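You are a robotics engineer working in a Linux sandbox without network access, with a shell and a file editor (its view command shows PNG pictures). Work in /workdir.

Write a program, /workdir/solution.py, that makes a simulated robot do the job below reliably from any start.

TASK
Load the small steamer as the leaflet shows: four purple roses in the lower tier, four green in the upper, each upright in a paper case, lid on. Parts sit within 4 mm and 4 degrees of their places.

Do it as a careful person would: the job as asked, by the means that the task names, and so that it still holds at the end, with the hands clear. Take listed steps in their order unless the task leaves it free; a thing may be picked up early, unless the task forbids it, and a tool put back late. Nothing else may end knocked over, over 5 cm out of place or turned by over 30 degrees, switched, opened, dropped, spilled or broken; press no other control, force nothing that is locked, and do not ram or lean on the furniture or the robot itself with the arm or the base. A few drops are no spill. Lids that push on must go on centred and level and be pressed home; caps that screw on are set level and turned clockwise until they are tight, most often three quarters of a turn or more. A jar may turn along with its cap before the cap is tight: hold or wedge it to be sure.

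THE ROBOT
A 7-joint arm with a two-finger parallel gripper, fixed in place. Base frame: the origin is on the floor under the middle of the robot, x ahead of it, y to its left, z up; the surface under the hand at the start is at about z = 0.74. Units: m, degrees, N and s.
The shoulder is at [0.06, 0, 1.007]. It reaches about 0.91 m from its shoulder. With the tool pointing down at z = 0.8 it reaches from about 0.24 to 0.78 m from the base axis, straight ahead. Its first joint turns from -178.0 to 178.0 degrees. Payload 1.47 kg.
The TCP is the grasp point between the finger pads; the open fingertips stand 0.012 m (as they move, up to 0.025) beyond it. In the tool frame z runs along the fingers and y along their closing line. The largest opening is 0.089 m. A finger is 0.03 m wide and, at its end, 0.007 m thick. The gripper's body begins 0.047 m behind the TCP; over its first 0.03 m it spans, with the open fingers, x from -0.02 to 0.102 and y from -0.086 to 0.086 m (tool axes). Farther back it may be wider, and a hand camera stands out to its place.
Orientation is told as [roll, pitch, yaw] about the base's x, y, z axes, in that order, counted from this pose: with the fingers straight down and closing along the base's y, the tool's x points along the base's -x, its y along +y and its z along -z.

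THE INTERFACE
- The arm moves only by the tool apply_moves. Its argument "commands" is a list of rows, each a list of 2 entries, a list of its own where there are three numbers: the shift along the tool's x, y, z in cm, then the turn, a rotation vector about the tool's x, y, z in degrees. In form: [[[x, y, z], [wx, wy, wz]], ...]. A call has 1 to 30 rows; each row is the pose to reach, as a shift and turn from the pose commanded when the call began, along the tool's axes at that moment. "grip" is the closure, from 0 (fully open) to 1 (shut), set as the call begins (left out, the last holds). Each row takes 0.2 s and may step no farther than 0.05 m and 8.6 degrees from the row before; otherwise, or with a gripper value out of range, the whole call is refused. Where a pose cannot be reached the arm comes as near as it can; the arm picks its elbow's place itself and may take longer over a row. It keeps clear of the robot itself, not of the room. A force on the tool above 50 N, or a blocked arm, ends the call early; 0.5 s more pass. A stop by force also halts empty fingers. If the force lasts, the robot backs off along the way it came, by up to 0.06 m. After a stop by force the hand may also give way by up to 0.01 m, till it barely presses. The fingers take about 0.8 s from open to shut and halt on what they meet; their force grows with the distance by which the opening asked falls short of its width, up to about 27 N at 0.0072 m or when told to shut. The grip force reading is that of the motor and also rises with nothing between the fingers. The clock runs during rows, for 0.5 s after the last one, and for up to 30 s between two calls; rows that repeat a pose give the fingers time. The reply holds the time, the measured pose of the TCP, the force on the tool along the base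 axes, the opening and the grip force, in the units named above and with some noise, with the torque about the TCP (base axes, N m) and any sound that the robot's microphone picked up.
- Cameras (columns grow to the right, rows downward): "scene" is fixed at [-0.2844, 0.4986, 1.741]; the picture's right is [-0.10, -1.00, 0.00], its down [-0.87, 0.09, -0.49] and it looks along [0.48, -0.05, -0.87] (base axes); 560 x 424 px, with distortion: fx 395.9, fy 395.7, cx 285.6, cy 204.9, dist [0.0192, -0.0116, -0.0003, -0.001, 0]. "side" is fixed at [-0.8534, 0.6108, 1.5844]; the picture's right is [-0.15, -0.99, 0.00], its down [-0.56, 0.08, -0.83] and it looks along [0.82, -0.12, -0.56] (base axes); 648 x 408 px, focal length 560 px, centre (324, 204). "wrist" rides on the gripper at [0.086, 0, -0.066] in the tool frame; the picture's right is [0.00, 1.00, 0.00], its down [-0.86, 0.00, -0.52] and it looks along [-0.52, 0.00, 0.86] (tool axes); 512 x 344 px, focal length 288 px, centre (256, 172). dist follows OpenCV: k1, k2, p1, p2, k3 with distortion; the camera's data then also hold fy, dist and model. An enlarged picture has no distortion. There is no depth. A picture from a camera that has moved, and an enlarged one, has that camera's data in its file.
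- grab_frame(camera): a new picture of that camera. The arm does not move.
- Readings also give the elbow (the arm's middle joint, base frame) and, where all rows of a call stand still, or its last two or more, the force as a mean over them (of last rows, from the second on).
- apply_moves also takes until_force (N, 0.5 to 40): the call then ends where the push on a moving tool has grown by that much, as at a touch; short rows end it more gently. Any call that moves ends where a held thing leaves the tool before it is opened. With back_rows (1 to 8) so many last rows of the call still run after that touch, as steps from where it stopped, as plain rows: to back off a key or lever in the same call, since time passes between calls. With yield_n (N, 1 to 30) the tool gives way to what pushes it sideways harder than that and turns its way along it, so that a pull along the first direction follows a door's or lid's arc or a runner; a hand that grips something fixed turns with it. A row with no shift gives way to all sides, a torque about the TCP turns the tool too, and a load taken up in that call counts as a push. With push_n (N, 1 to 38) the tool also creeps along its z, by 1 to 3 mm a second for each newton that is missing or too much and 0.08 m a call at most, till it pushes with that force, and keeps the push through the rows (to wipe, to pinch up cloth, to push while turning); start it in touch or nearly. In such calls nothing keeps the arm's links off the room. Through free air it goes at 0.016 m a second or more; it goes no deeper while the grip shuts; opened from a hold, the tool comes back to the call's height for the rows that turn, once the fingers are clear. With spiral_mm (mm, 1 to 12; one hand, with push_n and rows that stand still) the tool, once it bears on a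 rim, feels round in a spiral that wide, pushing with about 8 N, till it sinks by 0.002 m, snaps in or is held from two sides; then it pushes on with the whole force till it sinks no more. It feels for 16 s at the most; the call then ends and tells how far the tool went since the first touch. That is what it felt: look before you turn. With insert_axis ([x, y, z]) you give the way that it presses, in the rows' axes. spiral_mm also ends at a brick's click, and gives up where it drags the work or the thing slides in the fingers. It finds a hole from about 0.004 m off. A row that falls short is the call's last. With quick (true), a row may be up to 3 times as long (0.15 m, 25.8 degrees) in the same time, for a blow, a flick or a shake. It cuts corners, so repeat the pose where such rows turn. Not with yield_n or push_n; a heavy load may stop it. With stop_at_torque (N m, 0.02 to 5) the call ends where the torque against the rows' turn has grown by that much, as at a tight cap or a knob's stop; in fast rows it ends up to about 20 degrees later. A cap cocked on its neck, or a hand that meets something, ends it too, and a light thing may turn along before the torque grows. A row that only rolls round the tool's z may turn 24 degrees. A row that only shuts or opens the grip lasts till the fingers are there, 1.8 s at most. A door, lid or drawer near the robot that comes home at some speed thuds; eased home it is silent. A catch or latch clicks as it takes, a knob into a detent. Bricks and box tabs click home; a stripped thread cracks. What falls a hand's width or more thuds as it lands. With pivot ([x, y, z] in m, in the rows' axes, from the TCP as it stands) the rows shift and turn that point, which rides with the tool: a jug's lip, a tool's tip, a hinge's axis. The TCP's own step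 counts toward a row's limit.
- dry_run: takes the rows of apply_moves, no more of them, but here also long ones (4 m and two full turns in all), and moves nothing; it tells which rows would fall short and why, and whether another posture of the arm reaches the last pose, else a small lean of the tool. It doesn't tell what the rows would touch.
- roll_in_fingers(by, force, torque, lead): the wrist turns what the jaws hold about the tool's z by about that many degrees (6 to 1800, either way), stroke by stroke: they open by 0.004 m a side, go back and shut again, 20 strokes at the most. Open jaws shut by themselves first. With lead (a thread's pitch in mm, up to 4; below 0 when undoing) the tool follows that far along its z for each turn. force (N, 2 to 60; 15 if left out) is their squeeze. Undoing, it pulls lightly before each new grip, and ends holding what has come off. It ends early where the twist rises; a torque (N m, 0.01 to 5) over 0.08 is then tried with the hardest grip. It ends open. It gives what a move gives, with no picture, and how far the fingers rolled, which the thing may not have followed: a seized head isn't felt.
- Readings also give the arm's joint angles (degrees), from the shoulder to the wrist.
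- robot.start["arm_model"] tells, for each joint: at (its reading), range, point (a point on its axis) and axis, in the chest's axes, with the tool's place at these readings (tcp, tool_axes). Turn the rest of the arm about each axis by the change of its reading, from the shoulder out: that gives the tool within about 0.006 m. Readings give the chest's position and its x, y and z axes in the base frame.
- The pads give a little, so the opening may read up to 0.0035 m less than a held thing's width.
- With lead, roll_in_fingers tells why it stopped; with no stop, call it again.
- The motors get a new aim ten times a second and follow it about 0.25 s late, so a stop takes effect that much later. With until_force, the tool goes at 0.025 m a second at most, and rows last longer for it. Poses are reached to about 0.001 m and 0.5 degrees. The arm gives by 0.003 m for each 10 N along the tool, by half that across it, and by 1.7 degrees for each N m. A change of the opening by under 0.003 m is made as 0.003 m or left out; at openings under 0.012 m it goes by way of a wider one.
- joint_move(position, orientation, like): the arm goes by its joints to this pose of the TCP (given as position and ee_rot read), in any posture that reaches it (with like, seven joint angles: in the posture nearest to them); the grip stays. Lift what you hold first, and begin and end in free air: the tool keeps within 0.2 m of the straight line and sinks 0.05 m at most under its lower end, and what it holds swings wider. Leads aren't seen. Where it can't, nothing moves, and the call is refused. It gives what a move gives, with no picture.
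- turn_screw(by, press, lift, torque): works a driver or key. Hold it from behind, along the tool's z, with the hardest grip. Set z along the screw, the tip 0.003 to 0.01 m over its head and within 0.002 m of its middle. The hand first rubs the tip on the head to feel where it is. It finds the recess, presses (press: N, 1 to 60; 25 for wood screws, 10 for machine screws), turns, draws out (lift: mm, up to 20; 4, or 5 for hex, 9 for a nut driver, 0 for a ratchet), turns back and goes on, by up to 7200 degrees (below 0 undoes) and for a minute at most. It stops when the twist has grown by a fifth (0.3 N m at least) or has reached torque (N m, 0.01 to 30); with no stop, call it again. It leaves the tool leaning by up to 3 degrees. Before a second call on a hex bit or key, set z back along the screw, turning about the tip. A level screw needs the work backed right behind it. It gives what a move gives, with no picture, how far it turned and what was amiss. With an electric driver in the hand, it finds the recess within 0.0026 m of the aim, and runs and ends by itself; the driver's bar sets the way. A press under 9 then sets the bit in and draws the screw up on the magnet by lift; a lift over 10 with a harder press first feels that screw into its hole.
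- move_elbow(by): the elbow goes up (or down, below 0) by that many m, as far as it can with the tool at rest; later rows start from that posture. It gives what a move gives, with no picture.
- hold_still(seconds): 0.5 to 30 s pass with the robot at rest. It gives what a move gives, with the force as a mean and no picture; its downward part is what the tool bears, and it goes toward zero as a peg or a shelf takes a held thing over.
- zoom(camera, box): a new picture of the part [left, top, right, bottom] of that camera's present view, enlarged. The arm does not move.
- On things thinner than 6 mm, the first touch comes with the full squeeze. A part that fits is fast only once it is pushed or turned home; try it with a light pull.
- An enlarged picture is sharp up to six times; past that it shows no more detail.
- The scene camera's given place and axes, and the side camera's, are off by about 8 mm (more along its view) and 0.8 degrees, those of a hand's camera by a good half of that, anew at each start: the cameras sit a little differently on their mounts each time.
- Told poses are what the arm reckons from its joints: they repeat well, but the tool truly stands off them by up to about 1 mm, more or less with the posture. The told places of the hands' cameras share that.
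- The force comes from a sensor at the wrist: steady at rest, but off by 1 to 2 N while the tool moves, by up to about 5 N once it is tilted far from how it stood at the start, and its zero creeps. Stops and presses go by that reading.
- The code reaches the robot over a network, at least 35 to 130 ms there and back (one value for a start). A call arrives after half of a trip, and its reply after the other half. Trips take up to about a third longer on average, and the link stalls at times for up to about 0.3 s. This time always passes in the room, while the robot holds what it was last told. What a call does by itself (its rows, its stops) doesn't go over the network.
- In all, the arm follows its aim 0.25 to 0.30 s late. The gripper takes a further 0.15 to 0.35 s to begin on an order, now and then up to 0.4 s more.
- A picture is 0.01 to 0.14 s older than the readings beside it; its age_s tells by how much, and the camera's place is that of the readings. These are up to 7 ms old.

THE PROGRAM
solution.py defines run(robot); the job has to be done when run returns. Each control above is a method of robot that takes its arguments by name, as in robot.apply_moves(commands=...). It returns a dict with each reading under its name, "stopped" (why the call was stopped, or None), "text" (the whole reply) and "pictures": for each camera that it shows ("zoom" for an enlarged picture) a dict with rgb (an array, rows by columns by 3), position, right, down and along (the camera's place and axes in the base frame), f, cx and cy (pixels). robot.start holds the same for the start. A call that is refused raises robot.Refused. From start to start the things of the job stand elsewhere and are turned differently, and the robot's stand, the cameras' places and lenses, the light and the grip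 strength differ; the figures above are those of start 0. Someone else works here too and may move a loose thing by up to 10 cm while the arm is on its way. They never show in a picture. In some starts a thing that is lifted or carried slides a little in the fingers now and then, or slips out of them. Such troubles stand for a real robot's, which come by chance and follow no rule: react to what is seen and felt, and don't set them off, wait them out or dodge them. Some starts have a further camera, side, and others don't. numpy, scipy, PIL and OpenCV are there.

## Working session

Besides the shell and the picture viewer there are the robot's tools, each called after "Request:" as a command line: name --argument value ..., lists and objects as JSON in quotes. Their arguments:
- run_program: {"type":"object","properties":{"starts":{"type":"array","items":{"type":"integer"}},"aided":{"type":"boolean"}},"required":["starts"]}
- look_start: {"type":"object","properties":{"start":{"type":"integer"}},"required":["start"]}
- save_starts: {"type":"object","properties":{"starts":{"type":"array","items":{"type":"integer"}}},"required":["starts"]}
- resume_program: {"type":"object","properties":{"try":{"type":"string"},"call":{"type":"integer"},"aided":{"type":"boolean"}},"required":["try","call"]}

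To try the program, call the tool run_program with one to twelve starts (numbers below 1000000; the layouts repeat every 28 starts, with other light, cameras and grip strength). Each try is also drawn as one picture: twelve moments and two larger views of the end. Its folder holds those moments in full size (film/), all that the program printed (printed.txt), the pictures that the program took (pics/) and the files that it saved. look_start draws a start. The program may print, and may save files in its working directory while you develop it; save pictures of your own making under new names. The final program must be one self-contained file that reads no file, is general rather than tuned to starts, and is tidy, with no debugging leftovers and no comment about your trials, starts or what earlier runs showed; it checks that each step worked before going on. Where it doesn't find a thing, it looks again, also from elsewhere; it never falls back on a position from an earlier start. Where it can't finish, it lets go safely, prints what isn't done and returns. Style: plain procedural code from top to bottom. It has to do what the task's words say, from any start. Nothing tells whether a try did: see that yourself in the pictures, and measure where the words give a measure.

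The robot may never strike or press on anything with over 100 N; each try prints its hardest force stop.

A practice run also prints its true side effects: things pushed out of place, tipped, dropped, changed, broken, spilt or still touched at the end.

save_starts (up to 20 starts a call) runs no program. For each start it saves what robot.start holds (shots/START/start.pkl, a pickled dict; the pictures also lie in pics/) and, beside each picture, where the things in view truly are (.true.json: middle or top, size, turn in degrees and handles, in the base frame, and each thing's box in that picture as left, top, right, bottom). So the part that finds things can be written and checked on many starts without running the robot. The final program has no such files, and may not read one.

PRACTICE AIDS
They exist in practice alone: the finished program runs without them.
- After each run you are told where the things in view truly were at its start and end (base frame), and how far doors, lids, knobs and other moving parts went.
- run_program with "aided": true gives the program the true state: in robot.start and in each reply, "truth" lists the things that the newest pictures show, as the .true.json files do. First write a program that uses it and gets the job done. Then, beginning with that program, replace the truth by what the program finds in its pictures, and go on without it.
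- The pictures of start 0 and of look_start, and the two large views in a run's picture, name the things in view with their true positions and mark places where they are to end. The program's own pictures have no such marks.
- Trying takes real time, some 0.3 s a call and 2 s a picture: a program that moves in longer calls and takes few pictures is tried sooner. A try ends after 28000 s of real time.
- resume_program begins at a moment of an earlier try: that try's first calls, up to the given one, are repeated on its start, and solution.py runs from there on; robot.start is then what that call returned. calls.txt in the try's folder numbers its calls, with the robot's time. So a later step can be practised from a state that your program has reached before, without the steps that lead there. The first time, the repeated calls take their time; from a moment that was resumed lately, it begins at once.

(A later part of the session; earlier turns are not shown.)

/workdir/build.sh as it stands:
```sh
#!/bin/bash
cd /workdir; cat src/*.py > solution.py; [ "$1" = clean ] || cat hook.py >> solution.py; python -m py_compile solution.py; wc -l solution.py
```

```bash
cd /workdir && cat src/c_sq.py src/d_plan.py
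```

```text
# ---------------------------------------------------------------- pan, tiers and lid

def square_edges(half, z, length):
    """The four sides of a square, each in two halves, as pairs of end points."""
    return [carry_points(pose([0, 0, z], yaw), [[half, 0, 0], [half, way * length, 0]])
            for yaw in (0, 90, 180, 270) for way in (1, -1)]


@lru_cache
def edges_of(kind):
    if kind == "lid":
        ribs = [carry_points(pose([0, 0, 0], yaw), [[0.022, 0.022, 0.043], [0.068, 0.068, 0.020]])
                for yaw in (0, 90, 180, 270)]
        return np.array(square_edges(0.087, 0.0135, 0.08) + square_edges(0.0725, 0.0175, 0.068) + ribs)
    top = HEIGHT[kind] - 0.001
    bar = [[[0.114, 0, 0], [0.114, way * 0.025, 0]] for way in (1, -1)]
    bar += [[[0.104, y, 0], [0.112, y, 0]] for y in (-0.028, 0.028)]
    handles = [carry_points(pose([0, 0, top - 0.015], yaw), edge) for yaw in (0, 180) for edge in bar]
    return np.array(square_edges(WALL_IN, top, 0.075) + square_edges(WALL_OUT, top, 0.075)
                    + square_edges(WALL_IN, top - 0.057, 0.07) + handles)


def edge_strength(view, poses, edges, blur):
    """For each pose and edge, the mean step in brightness across that edge in the picture."""
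    if blur not in view:
        view[blur] = cv2.GaussianBlur(view["grey"], (0, 0), blur)
    ends = project(view, np.array([carry_points(matrix, edges) for matrix in poses]))
    along = ends[:, :, 1:] - ends[:, :, :1]
    points = ends[:, :, :1] + along * np.linspace(0, 1, 16)[:, None]
    across = along[..., ::-1] * [1, -1] / np.linalg.norm(along, axis=-1, keepdims=True) * max(0.6, blur)
    steps = sample(view[blur], points + across) - sample(view[blur], points - across)
    return abs((np.clip(steps, -0.4, 0.4) * (sample(view["free"], points) > 0.99)).mean(-1))


def edge_scores(views, kind, poses, blur=0.5):
    return np.mean([np.sqrt(edge_strength(view, poses, edges_of(kind), blur)).mean(1) for view in views], 0)


def fit_edges(views, kind, guess, search, depth=0.0):
    """Shift and turn a pose until the thing's edges lie on those in the pictures."""
    sight = between(guess, pose(eye(views[0])))[:3, 3]
    ways = [(np.array([1, 0, 0]), 0, search), (np.array([0, 1, 0]), 0, search), (np.zeros(3), 600, search)]
    if depth:
        ways.append((sight / sight[2], 0, depth))
    for share, blur in ((1, 1.2), (0.7, 0.8), (0.5, 0.5), (0.15, 0.5)):
        for shift, yaw, span in ways:
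            poses = [guess @ pose(shift * by, yaw * by) for by in np.linspace(-span, span, 41) * share]
            scores = edge_scores(views, kind, poses, blur)
            guess = poses[scores.argmax()]
    return {"kind": kind, "pose": guess, "score": scores.max()}


def prominence(views, kind, matrix):
    """By how much a thing's edges fit better at a pose than anywhere one hole's spacing off it."""
    scores = edge_scores(views, kind, [matrix @ pose([x, y, 0]) for x, y in product((0, -0.024, 0.024), repeat=2)])
    return scores[0] - scores[1:].max()


def square_spots(view, z, half):
    """Poses at which four straight edges form a square on the level z."""
    step, found = 0.002, []
    reach = round(half / step)
    for yaw in range(0, 90, 4):
        plane = pose(aim_point(view, z), yaw)
        grey = cv2.GaussianBlur(flatten(view, view["grey"], plane, 0.4, step), (0, 0), 0.7)
        free = flatten(view, view["free"], plane, 0.4, step)
        score = 0
        for across, box, axis in (((1, 0), (1, 2 * reach - 5), 1), ((0, 1), (2 * reach - 5, 1), 0)):
            slope = np.clip(cv2.Sobel(grey, -1, *across) / 8, -0.06, 0.06) / 0.06 * free
            line = np.sqrt(maximum_filter(abs(cv2.blur(slope, box)), 3, axes=axis))
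            score = score + np.roll(line, reach, axis) + np.roll(line, -reach, axis)
        found += [{"pose": plane @ pose(spot), "score": value} for value, spot in peaks(score / 4, step, 0.05, 0.55, 5)]
    return [spot["pose"] for spot in strongest(found, 0.02)[:6]]


def find_holes(view, tier, search):
    """The holes of a tier's floor that show near their places: their indices and pixels."""
    step, size = 0.0005, round(search / 0.0005)
    plane = tier @ pose(UP * HOLE_LEVEL)
    grey = cv2.GaussianBlur(flatten(view, view["grey"], plane, 0.09, step), (0, 0), 6)
    xx, yy, xy = (cv2.Sobel(grey, -1, *order) * 9 for order in ((2, 0), (0, 2), (1, 1)))
    blobs = np.sqrt(np.maximum(xx * yy - xy ** 2, 0))
    free = cv2.erode(flatten(view, view["free"], plane, 0.09, step), np.ones((13, 13), np.uint8))
    indices, spots = [], []
    for index, hole in enumerate(HOLES):
        column, row = np.round(hole[:2] / step).astype(int) + len(grey) // 2
        offset, strength = summit(blobs[row - size:row + size + 1, column - size:column + size + 1])
        if strength > 0.04 and abs(offset).max() < size - 1 and free[row + round(offset[1]), column + round(offset[0])] > 0.99:
            indices.append(index)
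            spots.append(hole + [*(offset * step), 0])
    return np.array(indices, int), project(view, carry_points(tier, np.reshape(spots, (-1, 3))))


def nudged(matrix, change):
    return matrix @ pose(change[:3]) @ turn(np.degrees(change[3:]))


def fit_holes(view, guess, level=True):
    """A tier's pose from its holes, with the number of holes that agree as its score."""
    free = np.array([1, 1, 0, 0, 0, 1]) if level else np.ones(6)
    for search in (0.011, 0.006, 0.003):
        indices, pixels = find_holes(view, guess, search)
        if len(indices) < 6:
            return {"kind": "tier", "pose": guess, "score": 0}
        scale = view["f"] / np.linalg.norm(eye(view) - guess[:3, 3]) * 0.0003

        def misses(change):
            return (project(view, carry_points(nudged(guess, change * free), HOLES[indices])) - pixels).ravel() / scale

        result = least_squares(misses, np.zeros(6), loss="cauchy", f_scale=search / 0.003, x_scale=0.001)
        guess = nudged(guess, result.x * free)
    return {"kind": "tier", "pose": guess, "score": int((np.hypot(*result.fun.reshape(-1, 2).T) < 2.5).sum())}


def find_vessels(view):
    """The pan and the empty tiers that stand on the table: a tier has holes in its floor, the pan none."""
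    found = []
    for spot in square_spots(view, TABLE + 0.065, 0.084):
        pan, tier = (max((fit_edges([view], kind, spot @ pose(-UP * 0.065, yaw), 0.014) for yaw in (0, 90)),
                         key=lambda thing: thing["score"]) for kind in ("pan", "tier"))
        holes = fit_holes(view, tier["pose"], level=False)["score"]
        in_sight = sample(view["free"], project(view, carry_points(pan["pose"], HOLES))).mean()
        if holes >= 20 and tier["score"] > 0.27:
            found.append(tier)
        elif holes < 12 and in_sight > 0.8 and pan["score"] > 0.3:
            found.append(pan)
    return strongest(found, 0.15)


def find_lid(view, z=TABLE):
    """Lids on the level z: a dark knob with a square rim round it."""
    step, found = 0.002, []
    plane = pose(aim_point(view, z + KNOB))
    grey = flatten(view, view["grey"], plane, 0.4, step)
    dark = np.clip(state.white.mean() - cv2.dilate(grey, np.ones((5, 5), np.uint8)), 0, 1.2)
    score = (cv2.GaussianBlur(dark, (0, 0), 3) - cv2.GaussianBlur(dark, (0, 0), 9))
    score *= cv2.erode(flatten(view, view["free"], plane, 0.4, step), np.ones((11, 11), np.uint8))
    for _, spot in peaks(score, step, 0.05, 0.15, 8):
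        poses = [plane @ pose(spot + [x, y, -KNOB], yaw)
                 for x, y, yaw in product((-0.004, 0, 0.004), (-0.004, 0, 0.004), range(0, 90, 3))]
        found.append(fit_edges([view], "lid", poses[edge_scores([view], "lid", poses, 1.2).argmax()], 0.006))
    return strongest([lid for lid in found if lid["score"] > 0.26], 0.15)


def fit_mount(sightings, tier):
    """Fit the camera's true place on the hand to sightings of one tier's holes.

    Gives the tier's pose and the typical miss in pixels.
    """
    def unpack(values):
        state.mount = nudged(np.eye(4), values[:6])
        return tier @ pose([values[6], values[7], 0], np.degrees(values[8]))

    def misses(values):
        holes = carry_points(unpack(values), HOLES)
        return np.concatenate([(project(view, holes[indices]) - pixels).ravel() / 2
                               for view, indices, pixels in sightings] + [values[:3] / 0.008, values[3:6] / 0.01])

    result = least_squares(misses, np.zeros(9), loss="soft_l1", x_scale=0.001)
    return unpack(result.x), 2 * np.median(abs(result.fun))


# ---------------------------------------------------------------- reach and room

def to_polar(tool):
    """A hand pose as bearing, radius, height, heading (counted from outward) and lean."""
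    place, heading = tool[:3, 3], yaw_of(tool @ FLIP)
    lean = Rotation.from_matrix((pose(place, -heading) @ tool @ FLIP)[:3, :3]).as_rotvec(degrees=True)
    return np.array([bearing(place), radius(place), place[2], wrap(heading - bearing(place)), *lean])


def from_polar(values):
    return pose(polar(*values[:3]), values[0] + values[3]) @ turn(values[4:]) @ FLIP


def wrist(tool):
    """The wrist's distance from the shoulder, and by how many degrees it is bent."""
    along = tool[:3, 2]
    flange = tool[:3, 3] - 0.2468 * along - SHOULDER
    out = flange - (flange @ along) * along
    out /= np.linalg.norm(out)
    centre = flange - 0.076 * out
    distance = np.linalg.norm(centre)
    elbow = np.arccos(min(1, (distance ** 2 + 0.3512 ** 2 - 0.2977 ** 2) / (2 * distance * 0.3512)))
    slope = np.arccos(centre[2] / distance) + elbow + np.radians(12.75)
    forearm = np.append(centre[:2] / np.linalg.norm(centre[:2]) * np.sin(slope), np.cos(slope))
    return distance, np.degrees(np.arctan2(forearm @ out, forearm @ along))


def within_reach(tool, pivot=None):
    """The pose, leaned outward about a pivot (or the TCP) as far as it takes to reach it."""
    place = tool[:3, 3] if pivot is None else pivot
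    axis = np.cross(place - SHOULDER, UP) / radius(place)
    for lean in np.arange(0, 50, 0.25):
        leaned = pose(place) @ turn(axis * lean) @ pose(-place) @ tool
        if wrist(leaned)[0] <= REACH:
            break
    return leaned


@lru_cache(maxsize=64)
def hand_points(gap):
    """Points on the edges of the fingers and of the gripper's body, in the tool frame."""
    linkage = gap / 2 + 0.042
    boxes = finger_boxes(gap) + [((-0.02, 0.02), (-linkage, linkage), (-0.047, -0.09))]
    for side in (1, -1):
        boxes += [((0.02, 0.06), (0, side * 0.04), (-0.047, -0.077)), ((0.06, 0.102), (0, side * 0.04), (-0.047, -0.12)),
                  ((-0.04, 0.06), (0, side * 0.05), (-0.077, -0.15)), ((-0.05, 0.05), (0, side * 0.05), (-0.15, -0.25))]
    points = []
    for box in boxes:
        grid = np.array(list(product(*(np.linspace(*ends, int(abs(ends[1] - ends[0]) / 0.005) + 2) for ends in box))))
        points.append(grid[sum(np.isin(grid[:, k], box[k]) for k in range(3)) >= 2])
    return np.concatenate(points)


def distance_to(thing, points):
    """How close the points come to a thing, taken as solid from its top down."""
    x, y, z = carry_points(np.linalg.inv(thing["pose"]), points).T
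    x, y, above = abs(x), abs(y), z - HEIGHT[thing["kind"]]
    if thing["kind"] in WIDTH:
        return np.maximum(np.hypot(x, y) - WIDTH[thing["kind"]] / 2, above).min()
    ring = np.maximum(x, y)
    if thing["kind"] == "lid":
        return np.maximum(ring - 0.088, z - np.interp(ring, [0.02, 0.022, 0.0725], [0.071, 0.048, 0.02])).min()
    wall = np.maximum(np.maximum(WALL_IN - ring, ring - WALL_OUT), above)
    handles = np.max([abs(x - 0.1) - 0.015, y - 0.028, above + 0.012], 0)
    return min(wall.min(), handles.min())


def strain(tool, gap, things):
    """What it costs to have the hand at that pose; inf where it is out of reach or has no room."""
    distance, bend = wrist(tool)
    heading = to_polar(tool)[3]
    if distance > REACH or abs(heading) > 151 or bend < (3 if abs(heading) < 3 else 16):
        return np.inf
    points = carry_points(tool, hand_points(gap))
    room = 0.02
    for thing in things:
        low = points[points[:, 2] < thing["pose"][2, 3] + HEIGHT[thing["kind"]] + room]
        if len(low) and apart(thing["pose"], tool) < 0.3:
            room = min(room, distance_to(thing, low))
        if room < 0.0015:
            return np.inf
    return 0.01 / room + (heading / 120) ** 2 + max(0, 25 - bend) / 10 + max(0, distance - 0.628) * 100


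def round_grips(kind):
    """The ways to hold a case or a rose, as (cost, the tool's pose in the thing's frame)."""
    grips = []
    for tilt, aside in product((0, 5, 10, 15, 20, 26, 32, 38, 44, 50), (-0.009, -0.005, 0, 0.004, 0.008)):
        height = max(0.005 if kind == "case" else 0.009, 0.0045 + (aside + 0.015) * np.sin(np.radians(tilt)))
        off_middle = aside + (0.0145 - height) * np.sin(np.radians(tilt))
        if height < 0.0105 and abs(off_middle) < 0.0088:
            tool = hand_pose(UP * height, 0, tilt) @ pose([-aside, 0, -fingertip(WIDTH[kind])])
            grips.append(((tilt / 30) ** 2 + 0.5 * (tilt < 10) + (off_middle / 0.007) ** 2, tool))
    return grips


def best_heading(spot, grip, gap, things):
    """The cheapest hand pose that holds a round thing on the spot by that grip, as (cost, pose).

    A pose that has been tried there before costs more.
    """
    place = spot[:3, 3]
    tried = [tool for tool in state.tried if np.linalg.norm(tool[:3, 3] - (spot @ pose(UP * 0.025))[:3, 3]) < 0.03]
    tools = [pose(place, bearing(place) + heading) @ grip for heading in range(-150, 151, 6)]
    costs = [strain(tool, gap, things) + sum(np.linalg.norm(tool - other) < 0.3 for other in tried) for tool in tools]
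    return min(costs), tools[np.argmin(costs)]
```

```bash
cd /workdir && cat src/e_move.py
```

```text
# ---------------------------------------------------------------- moving

def note(reply):
    state.tool = pose(reply["position"])
    state.tool[:3, :3] = Rotation.from_euler("xyz", reply["ee_rot"], degrees=True).as_matrix() * [-1, 1, -1]
    state.gap, state.squeeze, state.joints = reply["finger_gap"], reply["grip_force"], reply["joint angles"]
    return reply["stopped"]


def step_between(first, second):
    """The shift (m) and the turn (degrees) from one pose to another, in the first one's axes."""
    step = between(first, second)
    return step[:3, 3], Rotation.from_matrix(step[:3, :3]).as_rotvec(degrees=True)


def miss(target):
    """How far the tool is from a pose, in m and in degrees."""
    return [np.linalg.norm(part) for part in step_between(state.tool, target)]


def send(poses, gap=None, **options):
    """Run rows counted from the measured pose, which takes out any steady lag of the arm."""
    if gap is not None:
        options["grip"] = float(np.clip(1 - gap / OPEN, 0, 1))
    steps = [step_between(state.tool, target) for target in poses]
    rows = [[(100 * shift).tolist(), twist.tolist()] for shift, twist in steps]
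    return note(state.robot.apply_moves(commands=rows, **options))


def set_gap(gap):
    send([state.tool], gap)


def glide(start, end, **options):
    """Go between two polar poses, easing in and out. Gives the reason if the arm stopped early."""
    def along(share):
        return within_reach(from_polar(start + (end - start) * share))

    marks = [along(share) for share in np.linspace(0, 1, 9)]
    length, angle = 8 * np.linalg.norm([step_between(*pair) for pair in zip(marks, marks[1:])], axis=2).max(0)
    gain = 0.005 if state.held else 0.012
    count = int(max(1.6 * length / 0.046, 1.6 * angle / 8, np.sqrt(5 * length / gain))) + 1
    if count > 29:
        middle = (start + end) / 2
        return glide(start, middle, **options) or glide(middle, end, **options)
    shares = (1 - np.cos(np.linspace(0, np.pi, count + 1)[1:])) / 2
    return send([along(share) for share in [*shares, 1]], **options)


def move(target, **options):
    """Go straight to a pose. With until_force, tells whether the hand touched something on the way."""
    for _ in range(4):
        stopped = glide(to_polar(state.tool), to_polar(target), **options)
        distance, angle = miss(within_reach(target))
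        if not stopped and distance < 0.006 and angle < 3:
            return False
        if stopped and "left the tool" in stopped:
            check_hold()
        elif stopped and "as was asked" in stopped:
            return True
        elif stopped:
            raise Trouble("the arm was " + stopped)
    raise Trouble("the arm does not get to its goal")


def settle(target):
    """Go to a pose as exactly as the arm can."""
    for _ in range(3):
        distance, angle = miss(within_reach(target))
        if distance > 0.0009 or angle > 0.6:
            move(target)


def lower(target, force=4.0):
    """Go down to a pose, feeling for contact. Gives the height that was left at a touch."""
    if move(shifted(target, UP * 0.003), until_force=force) or move(target, until_force=force):
        return state.tool[2, 3] - target[2, 3]
    return 0.0


def raised(tool, level):
    """The pose, lifted so that the hand and what it holds are no lower than a level."""
    points = hand_points(round(state.gap, 2))
    if state.held:
        points = np.vstack([points, carry_points(state.held["grasp"], outline_of(state.held["kind"]))])
    lifted = tool
    for _ in range(2):
        lifted = shifted(lifted, UP * max(0, level - carry_points(within_reach(lifted), points)[:, 2].min()))
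    return lifted


def safe_level():
    return max([TABLE + HEIGHT["tier"]] + [part["pose"][2, 3] + HEIGHT[part["kind"]] for part in state.stack]) + 0.025


def rise():
    above = raised(state.tool, safe_level())
    if miss(above)[0] > 0.004:
        move(above)


def travel(target, gap=None):
    """Go up, across and down to a pose; the fingers take the given opening on the way across."""
    rise()
    above = raised(target, safe_level())
    move(above, gap=gap)
    if abs(state.joints[2]) > 35:
        note(state.robot.move_elbow(by=0.3))
    if above[2, 3] > target[2, 3] + 0.001:
        move(target)


def take_posture():
    """Go high above the table and bring the arm into its plain posture, camera outward."""
    move(raised(state.tool, 1.06))
    angle = bearing(state.tool[:3, 3])
    note(state.robot.joint_move(position=polar(angle, 0.48, 1.08).tolist(), orientation=[0, 0, float(wrap(angle + 180))],
                                like=[float(angle), 0, 0, 100, 0, 80, 0]))


# ---------------------------------------------------------------- looking

def look():
    picture = state.robot.grab_frame(camera="wrist")["pictures"]["wrist"]
    return make_view(picture, state.tool, state.gap)


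def look_at(point, heading=0, distance=0.27, tilt=31):
    """Aim the camera at a point, leaning the hand as the arm's reach demands, and take a picture."""
    for lean in range(tilt, -10, -3):
        tool = hand_pose(point, bearing(point) + heading, lean) @ pose(-distance * CAMERA_AXIS - CAMERA_PLACE)
        tool = within_reach(tool, point)
        if wrist(tool)[1] > 25:
            break
    travel(raised(tool, safe_level()), OPEN)
    return look()


def covers(big, thing):
    """Whether a thing's middle is within the outline of the pan, a tier or the lid."""
    return abs(between(big["pose"], thing["pose"])[:2, 3]).max() < 0.095


def take_stock(view, kinds):
    """Enter the things of these kinds that the picture shows on the table."""
    found = find_vessels(view) if {"pan", "tier"} & set(kinds) else []
    found += find_lid(view) if "lid" in kinds else []
    found += [thing for kind in WIDTH if kind in kinds for thing in find_round(view, kind)]
    for thing in found:
        big = thing["kind"] not in WIDTH
        rivals = [other for other in state.things if (other["kind"] not in WIDTH) == big
                  and apart(thing["pose"], other["pose"]) < (0.15 if big else 0.035)]
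        hidden = any(covers(other, thing) for other in state.stack + state.things
                     if other["kind"] not in WIDTH and not any(other is rival for rival in rivals))
        if not hidden and not (big and any(rival["score"] > thing["score"] for rival in rivals)):
            forget(*rivals, *(other for other in state.things if big and covers(thing, other)))
            state.things.append(thing)
            state.seen.append(thing["pose"])


def forget(*things):
    state.things = [other for other in state.things if not any(other is thing for thing in things)]


def known(kind):
    return [thing for thing in state.things if thing["kind"] == kind]


def search(wanted):
    """Look over the table, from each thing seen on to its neighbours, until so many of each kind are known."""
    def complete():
        return all(len(known(kind)) >= count for kind, count in wanted.items())

    for offset, (distance, tilt, spacing) in product((0, 0.5), ((0.53, 31, 20), (0.64, 40, 22), (0.47, 12, 36))):
        angles = bearing(state.tool[:3, 3]) + np.arange(-7 + offset, 8) * spacing
        stops = [hand_pose(polar(angle, distance, 1.08 - 0.06 * offset), angle, tilt) for angle in angles if abs(angle) < 113]
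        while not complete():
            nearby = [k for k, stop in enumerate(stops) if min((apart(stop, seen) for seen in state.seen), default=0) < 0.25]
            if not nearby:
                break
            travel(stops.pop(min(nearby, key=lambda k: apart(stops[k], state.tool))), OPEN)
            view = look()
            state.shades.append(view["colour"][view["grey"] > np.median(view["grey"])][::50])
            state.white = np.median(np.concatenate(state.shades), 0)
            take_stock(view, [kind for kind in HEIGHT if kind in WIDTH or kind in wanted])
    return complete()


def locate(kind):
    """The nearest thing of that kind on the table, searched for if none is known."""
    if not search({kind: 1}):
        raise Trouble("no " + NAMES[kind] + " is to be seen")
    return min(known(kind), key=lambda thing: radius(thing["pose"][:3, 3]))


def measure(thing):
    """Find the exact pose of the pan, a tier or the lid from two close views."""
    kind, middle = thing["kind"], thing["pose"][:3, 3] + UP * 0.03
    views = [look_at(middle, heading, tilt=25) for heading in (-45, 45)]
    seen = fit_edges(views, kind, fit_edges(views, kind, thing["pose"], 0.012)["pose"], 0.006)
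    if prominence(views, kind, seen["pose"]) < (0.1 if kind == "pan" else 0.06):
        raise lost(thing, "is not where it was")
    thing["pose"] = seen["pose"]


def lost(thing, how):
    """Strike a thing off, to be looked for again where it was. Gives the trouble to raise."""
    forget(thing)
    state.doubts.append(thing)
    return Trouble(f"the {NAMES[thing['kind']]} {how}")


def look_again(thing):
    """Renew what is known of the table round the place where a thing was."""
    forget(*(other for other in state.things if other["kind"] in WIDTH and apart(other["pose"], thing["pose"]) < 0.08))
    view = look_at(np.append(thing["pose"][:2, 3], TABLE), distance=0.3 if thing["kind"] in WIDTH else 0.42)
    take_stock(view, {*WIDTH, thing["kind"]})


def calibrate():
    """Work out how the camera truly sits on the hand, from a tier seen from several sides."""
    tier, sightings, error = locate("tier")["pose"], [], np.inf
    for place in ((0, 0.33, 31), (45, 0.27, 25), (90, 0.24, 12), (0, 0.22, 15), (-45, 0.27, 25), (-90, 0.24, 12)):
        view = look_at(tier[:3, 3] + UP * FLOOR, *place)
        seen = fit_holes(view, fit_edges([view], "tier", tier, 0.015)["pose"], level=False)
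        if seen["score"] >= 20:
            sightings.append((view, *find_holes(view, seen["pose"], 0.003)))
            tier, error = fit_mount(sightings, tier)
    state.things = []
    if len(sightings) < 4 or error > 1:
        state.mount = np.eye(4)
        raise Trouble("the pictures of the tier do not agree")
```

```bash
cd /workdir && cat src/f_job.py
```

```text
# ---------------------------------------------------------------- handling

def others(*things):
    """Everything that the hand has to keep clear of, but for these things."""
    return [other for other in state.things + state.stack + state.inside if not any(other is thing for thing in things)]


def held_pose():
    return state.tool @ state.held["grasp"]


def check_hold(view=None):
    """Make sure that the thing taken up is still between the fingers."""
    if not state.held:
        return
    kind = state.held["kind"]
    if kind == "case":
        holding = state.gap > CLOSED[kind] + 0.0018 or match_round(view or look(), kind, held_pose(), 0.012)["score"] > MATCH
    elif kind in WIDTH:
        holding = colour_map(view or look(), kind, held_pose() @ pose(UP * ROSE_MIDDLE), 0.01, 0.001).max() > 0.6
    else:
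        holding = state.gap > {"tier": 0.0012, "lid": 0.015}[kind]
    if not holding:
        thing, state.held = {"kind": kind, "pose": held_pose()}, None
        raise lost(thing, "is not in the hand")


def check_seat_in_hand(view):
    """Make sure that the held case or rose sits as it was taken. Gives its shift along the pads."""
    check_hold(view)
    kind, expected = state.held["kind"], held_pose()
    seen = match_round(view, kind, expected, 0.005)
    if seen["score"] < 0.75 * MATCH or apart(seen["pose"], expected) > 0.0042:
        raise Trouble("the " + NAMES[kind] + " has slid in the fingers")
    # A rose that has sunk a little looks the same as one that has shifted.
    return expected[:3, 0] * between(expected, seen["pose"])[0, 3] * (0.75 if kind == "case" else 0.3)


def grasp(thing, tool, grip):
    """Go down round a thing and close the fingers on it."""
    state.tried.append(tool)
    settle(shifted(tool, UP * (state.tool[2, 3] - tool[2, 3])))
    if lower(tool) > 0.002:
        raise lost(thing, "does not fit between the fingers")
    set_gap(CLOSED[thing["kind"]])
    note(state.robot.hold_still(seconds=0.5))
    state.held = {"kind": thing["kind"], "grasp": np.linalg.inv(grip), "from": thing["pose"]}
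    state.inside = [other for other in state.inside if other is not thing]
    forget(*(other for other in state.things if apart(other["pose"], thing["pose"]) < 0.015))


def release():
    set_gap(LOOSE[state.held["kind"]])
    state.held = None
    rise()


def put_down(tool):
    """Set what is held down gently, with the hand at this pose."""
    travel(shifted(tool, UP * 0.04))
    lower(tool)
    place = held_pose()
    thing = {"kind": state.held["kind"], "pose": pose([*place[:2, 3], TABLE], yaw_of(place)), "score": 0.0}
    release()
    if place[2, 3] < TABLE + 0.04:
        state.things.append(thing)
    return thing


# ---------------------------------------------------------------- tiers and lid

def square_grips(kind):
    """The ways to hold a tier (by a plain wall) or the lid (by its knob), as (cost, tool in its frame)."""
    if kind == "lid":
        return [((tilt / 25) ** 2, hand_pose(UP * 0.052, heading, tilt) @ pose([0, 0, -fingertip(0.03)]))
                for heading, tilt in product(range(0, 360, 15), (0, 8, 15, 22))]
    wall = (WALL_IN + WALL_OUT) / 2
    return [((tilt / 25) ** 2, hand_pose([0, side * wall, HEIGHT[kind] - 0.005], heading, tilt))
            for side, heading, tilt in product((1, -1), (0, 180), (0, 8, 15, 22, 30, 38, 45))]


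def leaned_on_wall(tier, grip):
    """The pinch on a tier's wall, leaned across that wall as far as the arm's reach demands."""
    for lean in sorted(range(-25, 26), key=abs):
        tool = tier @ pose(grip[:3, 3]) @ turn([lean, 0, 0]) @ pose(-grip[:3, 3]) @ grip
        if wrist(tool)[0] < REACH - 0.005:
            break
    return tool


def plan_square(thing, seat):
    """The best grip, the hand's pose for taking the thing, and the seat as the thing is to be turned."""
    kind, plans = thing["kind"], []
    for cost, grip in square_grips(kind):
        tool = within_reach(thing["pose"] @ grip) if kind == "lid" else leaned_on_wall(thing["pose"], grip)
        cost += (step_between(thing["pose"] @ grip, tool)[1] ** 2).sum() / 50
        cost += strain(tool, LOOSE[kind], [other for other in others(thing) if not covers(thing, other)])
        for yaw in range(0, 360, 90 if kind == "lid" else 180):
            turned = seat @ pose([0, 0, 0], yaw)
            plans.append((cost + strain(turned @ grip, LOOSE[kind], []), grip, tool, turned))
    cost, *plan = min(plans, key=lambda plan: plan[0])
    if cost == np.inf:
        raise Trouble("there is no way to take the " + kind)
    return plan


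def take_square(thing, seat):
    """Pick up a tier or the lid. Gives the seat, turned as suits the grip."""
    kind = thing["kind"]
    grip, tool, seat = plan_square(thing, seat)
    travel(shifted(tool, UP * 0.055), LOOSE[kind])
    view = look()
    seen = fit_holes(view, thing["pose"]) if kind == "tier" else fit_edges([view], kind, thing["pose"], 0.006)
    plain = seen["score"] >= 15 if kind == "tier" else prominence([view], kind, seen["pose"]) > 0.05
    if not plain or deviation(thing["pose"], seen["pose"]) > 0.005:
        raise lost(thing, "has moved")
    grasp(thing, seen["pose"] @ between(thing["pose"], tool) if kind == "tier" else tool, grip)
    move(shifted(state.tool, UP * 0.03))
    check_hold()
    return seat


def measure_in_hand():
    """See how the tier or the lid now sits in the fingers: a tier may slide, the lid also turns with its knob."""
    view, expected = look(), held_pose()
    check_hold()
    if state.held["kind"] == "tier":
        seen = fit_holes(view, expected, level=False)
        actual = seen["pose"] if seen["score"] >= 8 and deviation(expected, seen["pose"]) > 0.005 else expected
    else:
        turned = [expected @ pose([0, 0, 0], yaw) for yaw in np.arange(-15, 15.1, 0.5)]
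        seen = fit_edges([view], "lid", turned[edge_scores([view], "lid", turned, 1.2).argmax()], 0.004, 0.01)
        actual = pose(expected[:3, 3] + (seen["pose"] - expected)[:3, 3] * [0.7, 0.7, 1], yaw_of(seen["pose"]))
        if prominence([view], "lid", seen["pose"]) < 0.04 or apart(expected, seen["pose"]) > 0.005:
            raise Trouble("the lid has slid in the fingers")
    state.held["grasp"] = between(state.tool, actual)


def seat_square(seat):
    """Carry the held tier or lid to its seat and set it in."""
    travel(shifted(seat, UP * 0.03) @ np.linalg.inv(state.held["grasp"]))
    measure_in_hand()
    tool = seat @ np.linalg.inv(state.held["grasp"])
    settle(shifted(tool, UP * 0.016))
    if lower(shifted(tool, -UP * 0.001), 5) > 0.0075:
        raise Trouble("something is in the way on the steamer")
    release()


def measure_on_steamer(kind, seat):
    """The pose of the tier or lid that has been set on its seat."""
    if kind == "tier":
        seen = fit_holes(look_at(seat[:3, 3] + UP * FLOOR, distance=0.22), seat, level=False)
        plain = seen["score"] >= 20
    else:
        views = [look_at(seat[:3, 3] + UP * 0.02, heading, tilt=25) for heading in (-45, 45)]
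        seen = fit_edges(views, kind, seat, 0.008, 0.012)
        plain = prominence(views, kind, seen["pose"]) > 0.04
    if not plain:
        raise lost(seen, "is not on the steamer")
    return seen


def stack_on(thing):
    """Set a tier or the lid on the steamer, and set it anew until it sits level and true."""
    pan, top = state.stack[0], state.stack[-1]
    middle = (pan["pose"] + top["pose"])[:2, 3] / 2
    seat = pose([*middle, top["pose"][2, 3] + HEIGHT[top["kind"]] - NESTING], yaw_of(top["pose"]))
    measure(thing)
    for tolerance in (0.0021, 0.0025, 0.003, 0.0036):
        seat = take_square(thing, seat)
        seat_square(seat)
        thing = measure_on_steamer(thing["kind"], seat)
        level = pose([*thing["pose"][:2, 3], seat[2, 3]], yaw_of(thing["pose"]))
        if deviation(level, thing["pose"]) > 0.0035:
            seat = shifted(seat, 0.03 * thing["pose"][:3, 2] * [1, 1, 0])
        elif max(apart(level, pan["pose"]), apart(level, top["pose"])) > tolerance:
            seat = shifted(seat, [*(middle - level[:2, 3]) / 2, 0])
        else:
            state.stack.append(dict(thing, pose=level, offset=(level - pan["pose"])[:3, 3] * [1, 1, 0]))
            state.inside, state.corrections = [], 0
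            return
    raise Trouble("the " + thing["kind"] + " does not sit right")


def stack_lower_tier():
    state.things, state.stack = state.things + state.stack, []
    tier, pan = locate("tier"), locate("pan")
    measure(pan)
    forget(pan)
    state.stack = [pan]
    stack_on(tier)


def cover(kind):
    """Set the upper tier or the lid on the filled tier."""
    thing = locate(kind)
    inspect()
    stack_on(thing)


# ---------------------------------------------------------------- cases and roses

def inspect():
    """Look into the top tier: where it stands, and what stands in it."""
    tier = state.stack[-1]
    view = look_at(tier["pose"][:3, 3] + UP * FLOOR, distance=0.22)
    seen = fit_holes(view, tier["pose"])
    if seen["score"] < 8:
        raise Trouble("the tier is not where it was")
    tier["pose"] = seen["pose"]
    state.inside = find_inside(view, tier["pose"])


def slots():
    """The four places in the top tier, the farthest first, half way between its middle and the pan's."""
    tier = state.stack[-1]
    middle = shifted(tier["pose"], -tier["offset"] / 2)
    places = [middle @ pose([x, y, FLOOR]) for x, y in product((SLOT, -SLOT), repeat=2)]
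    return sorted(places, key=lambda place: -radius(place[:3, 3]))


def standing_at(spot, kind):
    """The thing of that kind which stands at a place in the tier, if any."""
    return next((thing for thing in state.inside if thing["kind"] == kind and apart(thing["pose"], spot) < 0.025), None)


def release_spot(kind, spot, grip):
    """Where a thing is let go: a rose a little above its case, so that the fingers clear the rim."""
    lowest = carry_points(grip, hand_points(0.04))[:, 2].min()
    return spot if kind == "case" or spot[2, 3] == TABLE else shifted(spot, UP * (HEIGHT["case"] + 0.001 - lowest))


def plan_round(things, spot):
    """Which of the things to bring to the spot, and how: (thing, grip, taking pose, placing pose), or None."""
    kind = things[0]["kind"]
    around = [other for other in others() if apart(other["pose"], spot) > 0.025 or other["kind"] not in WIDTH]
    endings = []
    for cost, grip in round_grips(kind):
        effort, tool = best_heading(release_spot(kind, spot, grip), grip, LOOSE[kind], around)
        if effort < np.inf:
            endings.append((cost + effort, grip, tool))
    plans = []
    for thing, (cost, grip, placing) in product(things, endings):
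        effort, taking = best_heading(thing["pose"], grip, WIDE[kind], others(thing))
        plans.append((cost + effort - 25 * radius(thing["pose"][:3, 3]), thing, grip, taking, placing))
    cost, *plan = min(plans, key=lambda plan: plan[0], default=[np.inf])
    return plan if cost < np.inf else None


def take_round(thing, grip, tool):
    kind = thing["kind"]
    travel(shifted(tool, UP * 0.045), WIDE[kind])
    view = look()
    seen, case = (match_round(view, sought, thing["pose"], 0.012) for sought in (kind, "case"))
    if seen["score"] < MATCH:
        raise lost(thing, "has moved")
    if kind != "case" and case["score"] > 0.42:
        state.things += [case] if case["pose"][2, 3] == TABLE else []
        raise Trouble("the " + NAMES[kind] + " stands in a paper case")
    tool = shifted(tool, (seen["pose"] - thing["pose"])[:3, 3])
    thing["pose"] = seen["pose"]
    grasp(thing, tool, grip)
    move(shifted(state.tool, UP * 0.03))
    check_seat_in_hand(look())


def set_round(tool):
    """Carry the held case or rose over the tier, aim by the tier's holes and set it down."""
    tier = state.stack[-1]["pose"]
    spot = between(tier, tool @ state.held["grasp"])
    travel(raised(tool, safe_level()))
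    view = look()
    offset = check_seat_in_hand(view)
    seen = fit_holes(view, tier)
    if seen["score"] >= 8:
        tier = seen["pose"]
    tool = shifted(tool, (tier @ spot - tool @ state.held["grasp"])[:3, 3] - offset)
    settle(raised(tool, safe_level() - 0.018))
    if lower(tool, 3) > 0.012:
        raise Trouble("something is in the way in the tier")
    release()


def free_spot():
    """A clear place on the table, within easy reach, where something stood before."""
    spots = [pose([*seen[:2, 3], TABLE]) for seen in state.seen]
    return max(spots, key=lambda spot: min([0.05] + [distance_to(thing, carry_points(spot, 0.03 * CIRCLE)) for thing in others()])
               - 0.1 * abs(radius(spot[:3, 3]) - 0.55))


def move_to_table(things):
    """Set one of these things on a clear place of the table."""
    plan = plan_round(things, free_spot())
    if not plan:
        forget(*things)
        raise Trouble("there is no way to take the " + NAMES[things[0]["kind"]])
    take_round(*plan[:3])
    put_down(plan[3])


def plan_turning(rose):
    """How to take a fallen rose by its body and set it on the table with its bud turned up.

    Where the hand cannot turn that far, the rose is laid down with its bud toward the robot.
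    Gives the grip and the hand's poses for taking and for placing.
    """
    kind, spot, around = rose["kind"], free_spot()[:3, 3], others(rose)
    body = carry_points(pose(UP * 0.019) @ turn([0, rose["slope"], 0]), UP * -0.0065)
    plans = [(np.inf,)]
    for way, tilt, depth in product((1, -1), range(-30, 51, 10), (0.007, 0.002)):
        grip = hand_pose(body, 90 - 90 * way, tilt) @ pose([0, 0, depth - fingertip(WIDTH[kind])])
        effort = strain(rose["pose"] @ grip, WIDE[kind], around) + 0.004 / depth
        for angle, yaw in product((0, 70, 80), range(-180, 180, 15)):
            if effort < np.inf and -30 <= tilt + way * angle <= 50:
                tool = pose(spot + UP * 0.016, bearing(spot) + yaw) @ turn([0, -angle, 0]) @ pose(-body) @ grip
                cost = effort + strain(tool, LOOSE[kind], around) - angle / 4 - (0 if angle else abs(yaw) / 30)
                plans.append((cost, grip, rose["pose"] @ grip, tool))
    cost, *plan = min(plans, key=lambda plan: plan[0])
    if cost == np.inf:
        raise lost(rose, "lies where the hand has no room")
    return plan


def stand_up(rose):
    """Take a close look at a rose that seems to have fallen over, and turn it toward upright."""
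    rose.pop("slope")
    rose.update(match_rose(look_at(rose["pose"][:3, 3] + UP * 0.02, distance=0.2), rose["kind"], rose["pose"]))
    if rose["score"] < MATCH:
        raise lost(rose, "has moved")
    if "slope" in rose:
        grip, taking, placing = plan_turning(rose)
        travel(shifted(taking, UP * 0.045), WIDE[rose["kind"]])
        grasp(rose, taking, grip)
        move(shifted(state.tool, UP * 0.03))
        check_hold()
        look_again(put_down(placing))


def bring(kind, spot):
    """Bring a case or a rose to a place in the tier, or else do what makes that possible.

    A rose that has fallen into a case on the table goes in with that case, in place of an empty one.
    """
    locate(kind)
    for rose in known(kind):
        if "slope" in rose:
            return stand_up(rose)
    filled = [case for case, rose in product(known("case"), state.things)
              if rose["kind"] in COLOURS and apart(case["pose"], rose["pose"]) < 0.015]
    things = filled if filled and kind == "case" else known(kind)
    plan = plan_round(things, spot)
    if plan:
        take_round(*plan[:3])
        set_round(plan[3])
    else:
        move_to_table([standing_at(spot, "case")] if filled and kind != "case" else things)


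def shift_case(case, rose, by):
    """Move a case in the tier a little, with the rose that may be in it."""
    state.corrections += 1
    around = others(case, rose)
    plans = [(*best_heading(case["pose"], grip, SNUG, around), cost, grip) for cost, grip in round_grips("case")]
    effort, tool, _, grip = min(plans, key=lambda plan: plan[0] + plan[2])
    if effort == np.inf:
        return drag_case(case, rose, by)
    travel(raised(tool, safe_level()), SNUG)
    seen = match_round(look(), "case", case["pose"], 0.005)
    if seen["score"] > MATCH:
        tool = shifted(tool, (seen["pose"] - case["pose"])[:3, 3])
    grasp(case, tool, grip)
    settle(shifted(tool, by + UP * 0.004))
    lower(shifted(tool, by), 3)
    release()


def drag_case(case, rose, by):
    """Slide a case that the fingers cannot get round: by its rose, or with the fingers inside it."""
    gap, depth = (LOOSE[rose["kind"]], HEIGHT["case"] + 0.001) if rose else (0.012, 0.008)
    spot, plans = pose([*(rose or case)["pose"][:2, 3], case["pose"][2, 3] + depth]), []
    for tilt in range(0, 41, 8):
        grip = hand_pose([0, 0, 0.015 * np.sin(np.radians(tilt))], 0, tilt) @ pose([0.008 * (tilt > 10), 0, -fingertip(gap)])
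        effort, tool = best_heading(spot, grip, gap, others(case, rose))
        plans.append((effort + (tilt / 15) ** 2, tool))
    effort, tool = min(plans, key=lambda plan: plan[0])
    if effort == np.inf:
        raise Trouble("there is no room to move a paper case in the tier")
    travel(raised(tool, safe_level()), gap)
    if lower(tool, 3) > 0.003:
        raise Trouble("something is in the way in the tier")
    if rose:
        set_gap(CLOSED[rose["kind"]])
        by = by + (case["pose"] - rose["pose"])[:3, 3] * [1, 1, 0]
    move(shifted(tool, by * (1 + (0.003 if rose else 0.005) / np.linalg.norm(by))))
    move(shifted(tool, by))
    set_gap(gap)
    rise()


def do_next_chore(colour):
    """Do what has to be done next in the top tier. Tells whether there was anything."""
    cases, roses = ([standing_at(spot, kind) for spot in slots()] for kind in ("case", colour))
    strays = [thing for thing in state.inside if not any(thing is placed for placed in cases + roses)]
    strays += [rose for case, rose in zip(cases, roses) if rose and not case]
    for rose in state.inside:
        if "slope" in rose:
            stand_up(rose)
            return True
    if strays:
        move_to_table(strays[:1])
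        return True
    tolerance = np.interp(state.corrections, [5, 10], [0.0019, 0.0034])
    for spot, case, rose in zip(slots(), cases, roses):
        if case:
            errors = np.array([(thing["pose"] - spot)[:3, 3] * [1, 1, 0] for thing in (case, rose) if thing])
            if np.linalg.norm(errors, axis=1).max() > tolerance and np.linalg.norm(errors.mean(0)) > tolerance / 2:
                shift_case(case, rose, -errors.mean(0))
                return True
    for spot, case in zip(slots(), cases):
        if not case:
            bring("case", spot)
            return True
    for spot, case, rose in zip(slots(), cases, roses):
        if not rose:
            bring(colour, shifted(spot, 0.5 * (case["pose"] - spot)[:3, 3]))
            return True
    return False


def fill(colour):
    """Put four cases and then four roses into the top tier, and put right what stands amiss."""
    for _ in range(30):
        inspect()
        if not do_next_chore(colour):
            return
    raise Trouble("the tier does not get filled")


# ---------------------------------------------------------------- the job

def recover():
    """Go up, unwind the arm, put back what the hand holds, and look again where something went amiss."""
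    if abs(state.joints[2]) > 70 or abs(state.joints[4]) > 100:
        take_posture()
    if state.held:
        put_down(state.held["from"] @ np.linalg.inv(state.held["grasp"]))
    rise()
    while state.doubts:
        look_again(state.doubts.pop())


def persist(step, *arguments):
    """Carry out a step, starting it anew when something goes wrong. Tells whether it worked."""
    for _ in range(12):
        try:
            recover()
            step(*arguments)
            return True
        except Trouble as trouble:
            print("Setback:", trouble)
    return False


def run(robot):
    vars(state).update(robot=robot, mount=np.eye(4), held=None, things=[], stack=[], inside=[],
                       seen=[], shades=[], doubts=[], tried=[])
    note(robot.start)
    take_posture()
    steps = [("measuring the camera", calibrate), ("finding the things", search, ALL_THINGS),
             ("the lower tier", stack_lower_tier), ("the purple roses", fill, "purple"),
             ("the upper tier", cover, "tier"), ("the green roses", fill, "green"), ("the lid", cover, "lid")]
    while steps and persist(*steps[0][1:]):
        steps.pop(0)
    persist(take_posture)
    print("Not done: " + ", ".join(step[0] for step in steps) if steps else "The steamer is loaded.")
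```

```bash
cd /workdir && ./build.sh clean && cp -r src src_029 && cat hook.py && cat acc.py && cat x3.py
```

```text
1342 solution.py


# ---- development only
import pickle as _pk, sys as _sys, time as _time
np.set_printoptions(precision=2, suppress=True, linewidth=200)
_log = []; _out = open('log.txt', 'w'); _dev = SimpleNamespace(clock=0, truth=None, t0=_time.time())
def _say(*a): print(f'[{_dev.clock:.0f}]', *a, file=_out, flush=True)
def _stack():
    f, n = _sys._getframe(2), []
    while f and f.f_code.co_name != 'run':
        if f.f_code.co_name[0] not in '_<' and f.f_code.co_name not in ('persist', 'glide', 'send'): n.append(f.f_code.co_name)
        f = f.f_back
    return '/'.join(n[::-1])
_note = note
def note(reply):
    _dev.clock = reply['clock']; _dev.reply = reply
    return _note(reply)
_send = send
def send(poses, gap=None, **o):
    r = _send(poses, gap, **o)
    _say(_stack(), len(poses), 'p', to_polar(state.tool)[[0, 3]].round(), (to_polar(state.tool)[1:3] * 1000).round(), 'err', ((state.tool - poses[-1])[:3, 3] * 1000).round(1), round(miss(poses[-1])[1], 1), 'gap', state.gap, state.squeeze, 'F', _dev.reply['ft_force'], 'q', np.round(state.joints).astype(int), r or '', _dev.reply.get('sound', _dev.reply.get('sounds', '')))
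    return r
def look():
    r = state.robot.grab_frame(camera="wrist"); p = r["pictures"]["wrist"]
    rec = dict(p, rgb=cv2.imencode('.png', np.asarray(p['rgb']))[1], tool=state.tool, gap=state.gap, truth=r.get('truth'), where=_stack(), clock=_dev.clock,
               state={k: v for k, v in vars(state).items() if k not in ('robot', 'shades')})
    _pk.dump(rec, open(f'view{len(_log):03d}.pkl', 'wb')); _say('VIEW', len(_log), rec['where']); _log.append(1)
    return make_view(p, state.tool, state.gap)
_inspect = inspect
def inspect():
    _inspect()
    print('inside', ' | '.join(' '.join(f"{t['kind'][0]}{t['score']:.2f} {((t['pose']-s)[:2,3]*1000).round(1)}" for t in state.inside if apart(t['pose'], s) < 0.025) for s in slots()), len(state.inside), file=_out, flush=True)
_release = release
def release():
    if _EXTRA and state.held['kind'] in WIDTH:
        k, P = state.held['kind'], held_pose(); S = min(slots(), key=lambda s: apart(s, P))
        a = match_round(look(), k, P, 0.008); set_gap(LOOSE[k]); P2 = P.copy()
        if k != 'case': P2[2, 3] = S[2, 3] + CASE_FLOOR
        b = match_round(look(), k, P2, 0.008)
        _say('RELEASE', k, 'model', ((P - S)[:3, 3] * 1000).round(1), f"before {a['score']:.2f}", ((a['pose'] - S)[:2, 3] * 1000).round(1), f"after {b['score']:.2f}", ((b['pose'] - S)[:2, 3] * 1000).round(1))
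        state.held = None; rise()
    else: _release()
_EXTRA = False
_print = print
def print(*a, **k):
    if 'file' not in k: _print(f'[{_dev.clock:.0f}]', *a, file=_out, flush=True); _print(f'[{_dev.clock:.0f}]', *a)
    else: _print(*a, **k)
_run = run
def run(robot):
    try: _run(robot)
    finally: print('end; real', round(_time.time() - _dev.t0), 'views', len(_log))
def _mm(a): return (np.asarray(a) * 1000).round(1)
def slant_of(m): return np.degrees(np.arccos(min(1.0, abs(m[2, 2]))))
_csih = check_seat_in_hand
def check_seat_in_hand(view):
    s = match_round(view, state.held['kind'], held_pose(), 0.005)
    print('hand', round(s['score'], 2), _mm(between(held_pose(), s['pose'])[:2, 3]), round(slant_of(state.held['grasp'])), file=_out)
    return _csih(view)
_mos = measure_on_steamer
def measure_on_steamer(kind, seat):
    s = _mos(kind, seat)
    _say('seated', kind, round(s['score'], 2), _mm(step_between(seat, s['pose'])[0]), step_between(seat, s['pose'])[1], 'from pan', _mm((s['pose'] - state.stack[0]['pose'])[:2, 3]))
    return s
from dev import *
rows=[];T=[]
for d in sorted(sum((glob.glob(a) for a in sys.argv[1:]),[])):
    fs=[(f,pickle.load(open(f,'rb'))) for f in sorted(glob.glob(d+'/view*.pkl'))]
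    pan=None; line=[]
    for f,c in fs:
        for t in c['truth'] or []:
            if 'pan' in t['name']: pan=t
        if not c['where'].startswith('cover/inspect'): continue
        v=W(f); tier=state.stack[-1]; tier['pose']=fit_holes(v,tier['pose'])['pose']; ins=find_inside(v,tier['pose']); z=tier['pose'][2,3]
        tt=[t for t in c['truth'] if 'tier' in t['name'] and abs(t['centre'][2]-0.036-z)<0.01]
        if not tt: continue
        TP=pose([*tt[0]['centre'][:2],z],tt[0]['yaw']); PP=pose([*pan['centre'][:2],z],pan['yaw'])
        B=pose([0,0,0],bearing(TP[:3,3]))[:2,:2].T
        T.append([*B@(tier['pose']-TP)[:2,3]*1000,wrap(yaw_of(tier['pose'])-tt[0]['yaw'],180),*B@(state.stack[0]['pose']-PP)[:2,3]*1000,*B@(TP-PP)[:2,3]*1000])
        worst=0
        for t in c['truth']:
            k=next((k for k in WIDTH if k in t['name']),None)
            if not k or not z+0.01<t['centre'][2]<z+0.05: continue
            P=pose([*t['centre'][:2],z]); m=[x for x in ins if x['kind']==k and apart(x['pose'],P)<0.02]
            if not m: continue
            def err(Q,P): return min(((P-Q@pose([x,y,0]))[:2,3] for x,y in product((SLOT,-SLOT),repeat=2)),key=np.linalg.norm)
            e,ep=err(TP,P),err(PP,P); worst=max(worst,np.linalg.norm(e),np.linalg.norm(ep))
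            rows.append([k!='case',*B@(m[0]['pose']-P)[:2,3]*1000,*B@e*1000,np.linalg.norm(e)*1000,np.linalg.norm(ep)*1000,np.linalg.norm(err(tier['pose'],m[0]['pose']))*1000])
        line.append(f'{worst*1000:.1f}')
    print(d[5:],*line,end=' | ')
A=np.array(rows); T=np.array(T); print()
print('tier meas-truth xy yaw, pan meas-truth, tier-pan',T.mean(0),T.std(0))
for r in (0,1):
    X=A[A[:,0]==r,1:]; print('rose' if r else 'case',len(X),'meas-truth, err xy, |tier|,|pan|,|measured|\n mean',X.mean(0),'std',X.std(0),'\n p90',np.percentile(X[:,4:],90,axis=0),'max',X[:,4:].max(0))


def tip_over(rose, yaw, upside=False):
    """test mischief: lay a rose on its side"""
    rose["slope"] = 0; P = rose["pose"][:3, 3]; best = (np.inf,)
    for h in range(-150, 151, 15):
        grip = hand_pose(UP * 0.014, 0, 45) @ pose([0, 0, 0.001 - fingertip(0.042)]); R = pose(P, bearing(P) + h)
        best = min(best, (strain(R @ grip, 0.054, others(rose)) + h * 1e-6, R), key=lambda b: b[0])
    if best[0] == np.inf: return False
    R = best[1]; opts = []
    for h in range(-150, 151, 15):
        tool = hand_pose(P + UP * 0.022, bearing(P) + h, -30) @ pose([0, 0, 0.001 - fingertip(0.042)])
        if strain(tool, 0.054, others(rose)) < 6: opts.append(tool)
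    if not opts: return False
    rose["pose"] = R; travel(shifted(R @ grip, UP * 0.045), 0.054); grasp(rose, R @ grip, grip); move(shifted(state.tool, UP * 0.03))
    put_down(opts[yaw % len(opts)]); return True

_set_round = set_round
def set_round(tool):
    k = "case" if state.held["kind"] == "case" else "rose"; _dev.count[k] += 1
    if (k, _dev.count[k]) in _dev.todo:
        d = np.array([*_dev.rng.uniform(-0.03, 0.03, 2), 0]); print("MISCHIEF drop", k, _mm(d))
        travel(raised(shifted(tool, d), safe_level())); set_gap(LOOSE[state.held["kind"]] + 0.004); set_gap(CLOSED[state.held["kind"]]); check_hold()
    _set_round(tool)
def run(robot):
    vars(state).update(robot=robot, mount=np.eye(4), held=None, things=[], stack=[], inside=[], seen=[], shades=[], doubts=[], tried=[])
    note(robot.start); _dev.rng = rng = np.random.default_rng(int(np.asarray(robot.start["pictures"]["wrist"]["rgb"]).sum())); _dev.count = dict(case=0, rose=0); _dev.todo = []
    take_posture(); persist(calibrate); persist(search, ALL_THINGS); persist(stack_lower_tier)
    mode = MODE(rng); print("MODE", mode)
    if mode == "A": _dev.todo = [("case", 2), ("case", 4)]
    if mode == "B": _dev.todo = [("rose", 1), ("rose", 4)]
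    if mode == "D":
        roses = sorted(known("purple"), key=lambda t: radius(t["pose"][:3, 3]))
        for rose in roses[:2]:
            try:
                if tip_over(rose, rng.integers(50)): look_again(state.things[-1])
            except Trouble as e: print("mischief failed", e); state.held = None; take_posture()
        case = min(known("case"), key=lambda t: radius(t["pose"][:3, 3])); spot = case["pose"] @ pose(UP * 0.0031)
        plan = plan_round(roses[2:3], spot); take_round(*plan[:3]); put_down(plan[3]); look_again(state.things[-1])
    print("RESULT", persist(fill, "purple")); persist(inspect); take_posture()
MODE = lambda rng: "ABD"[rng.integers(3)]
```

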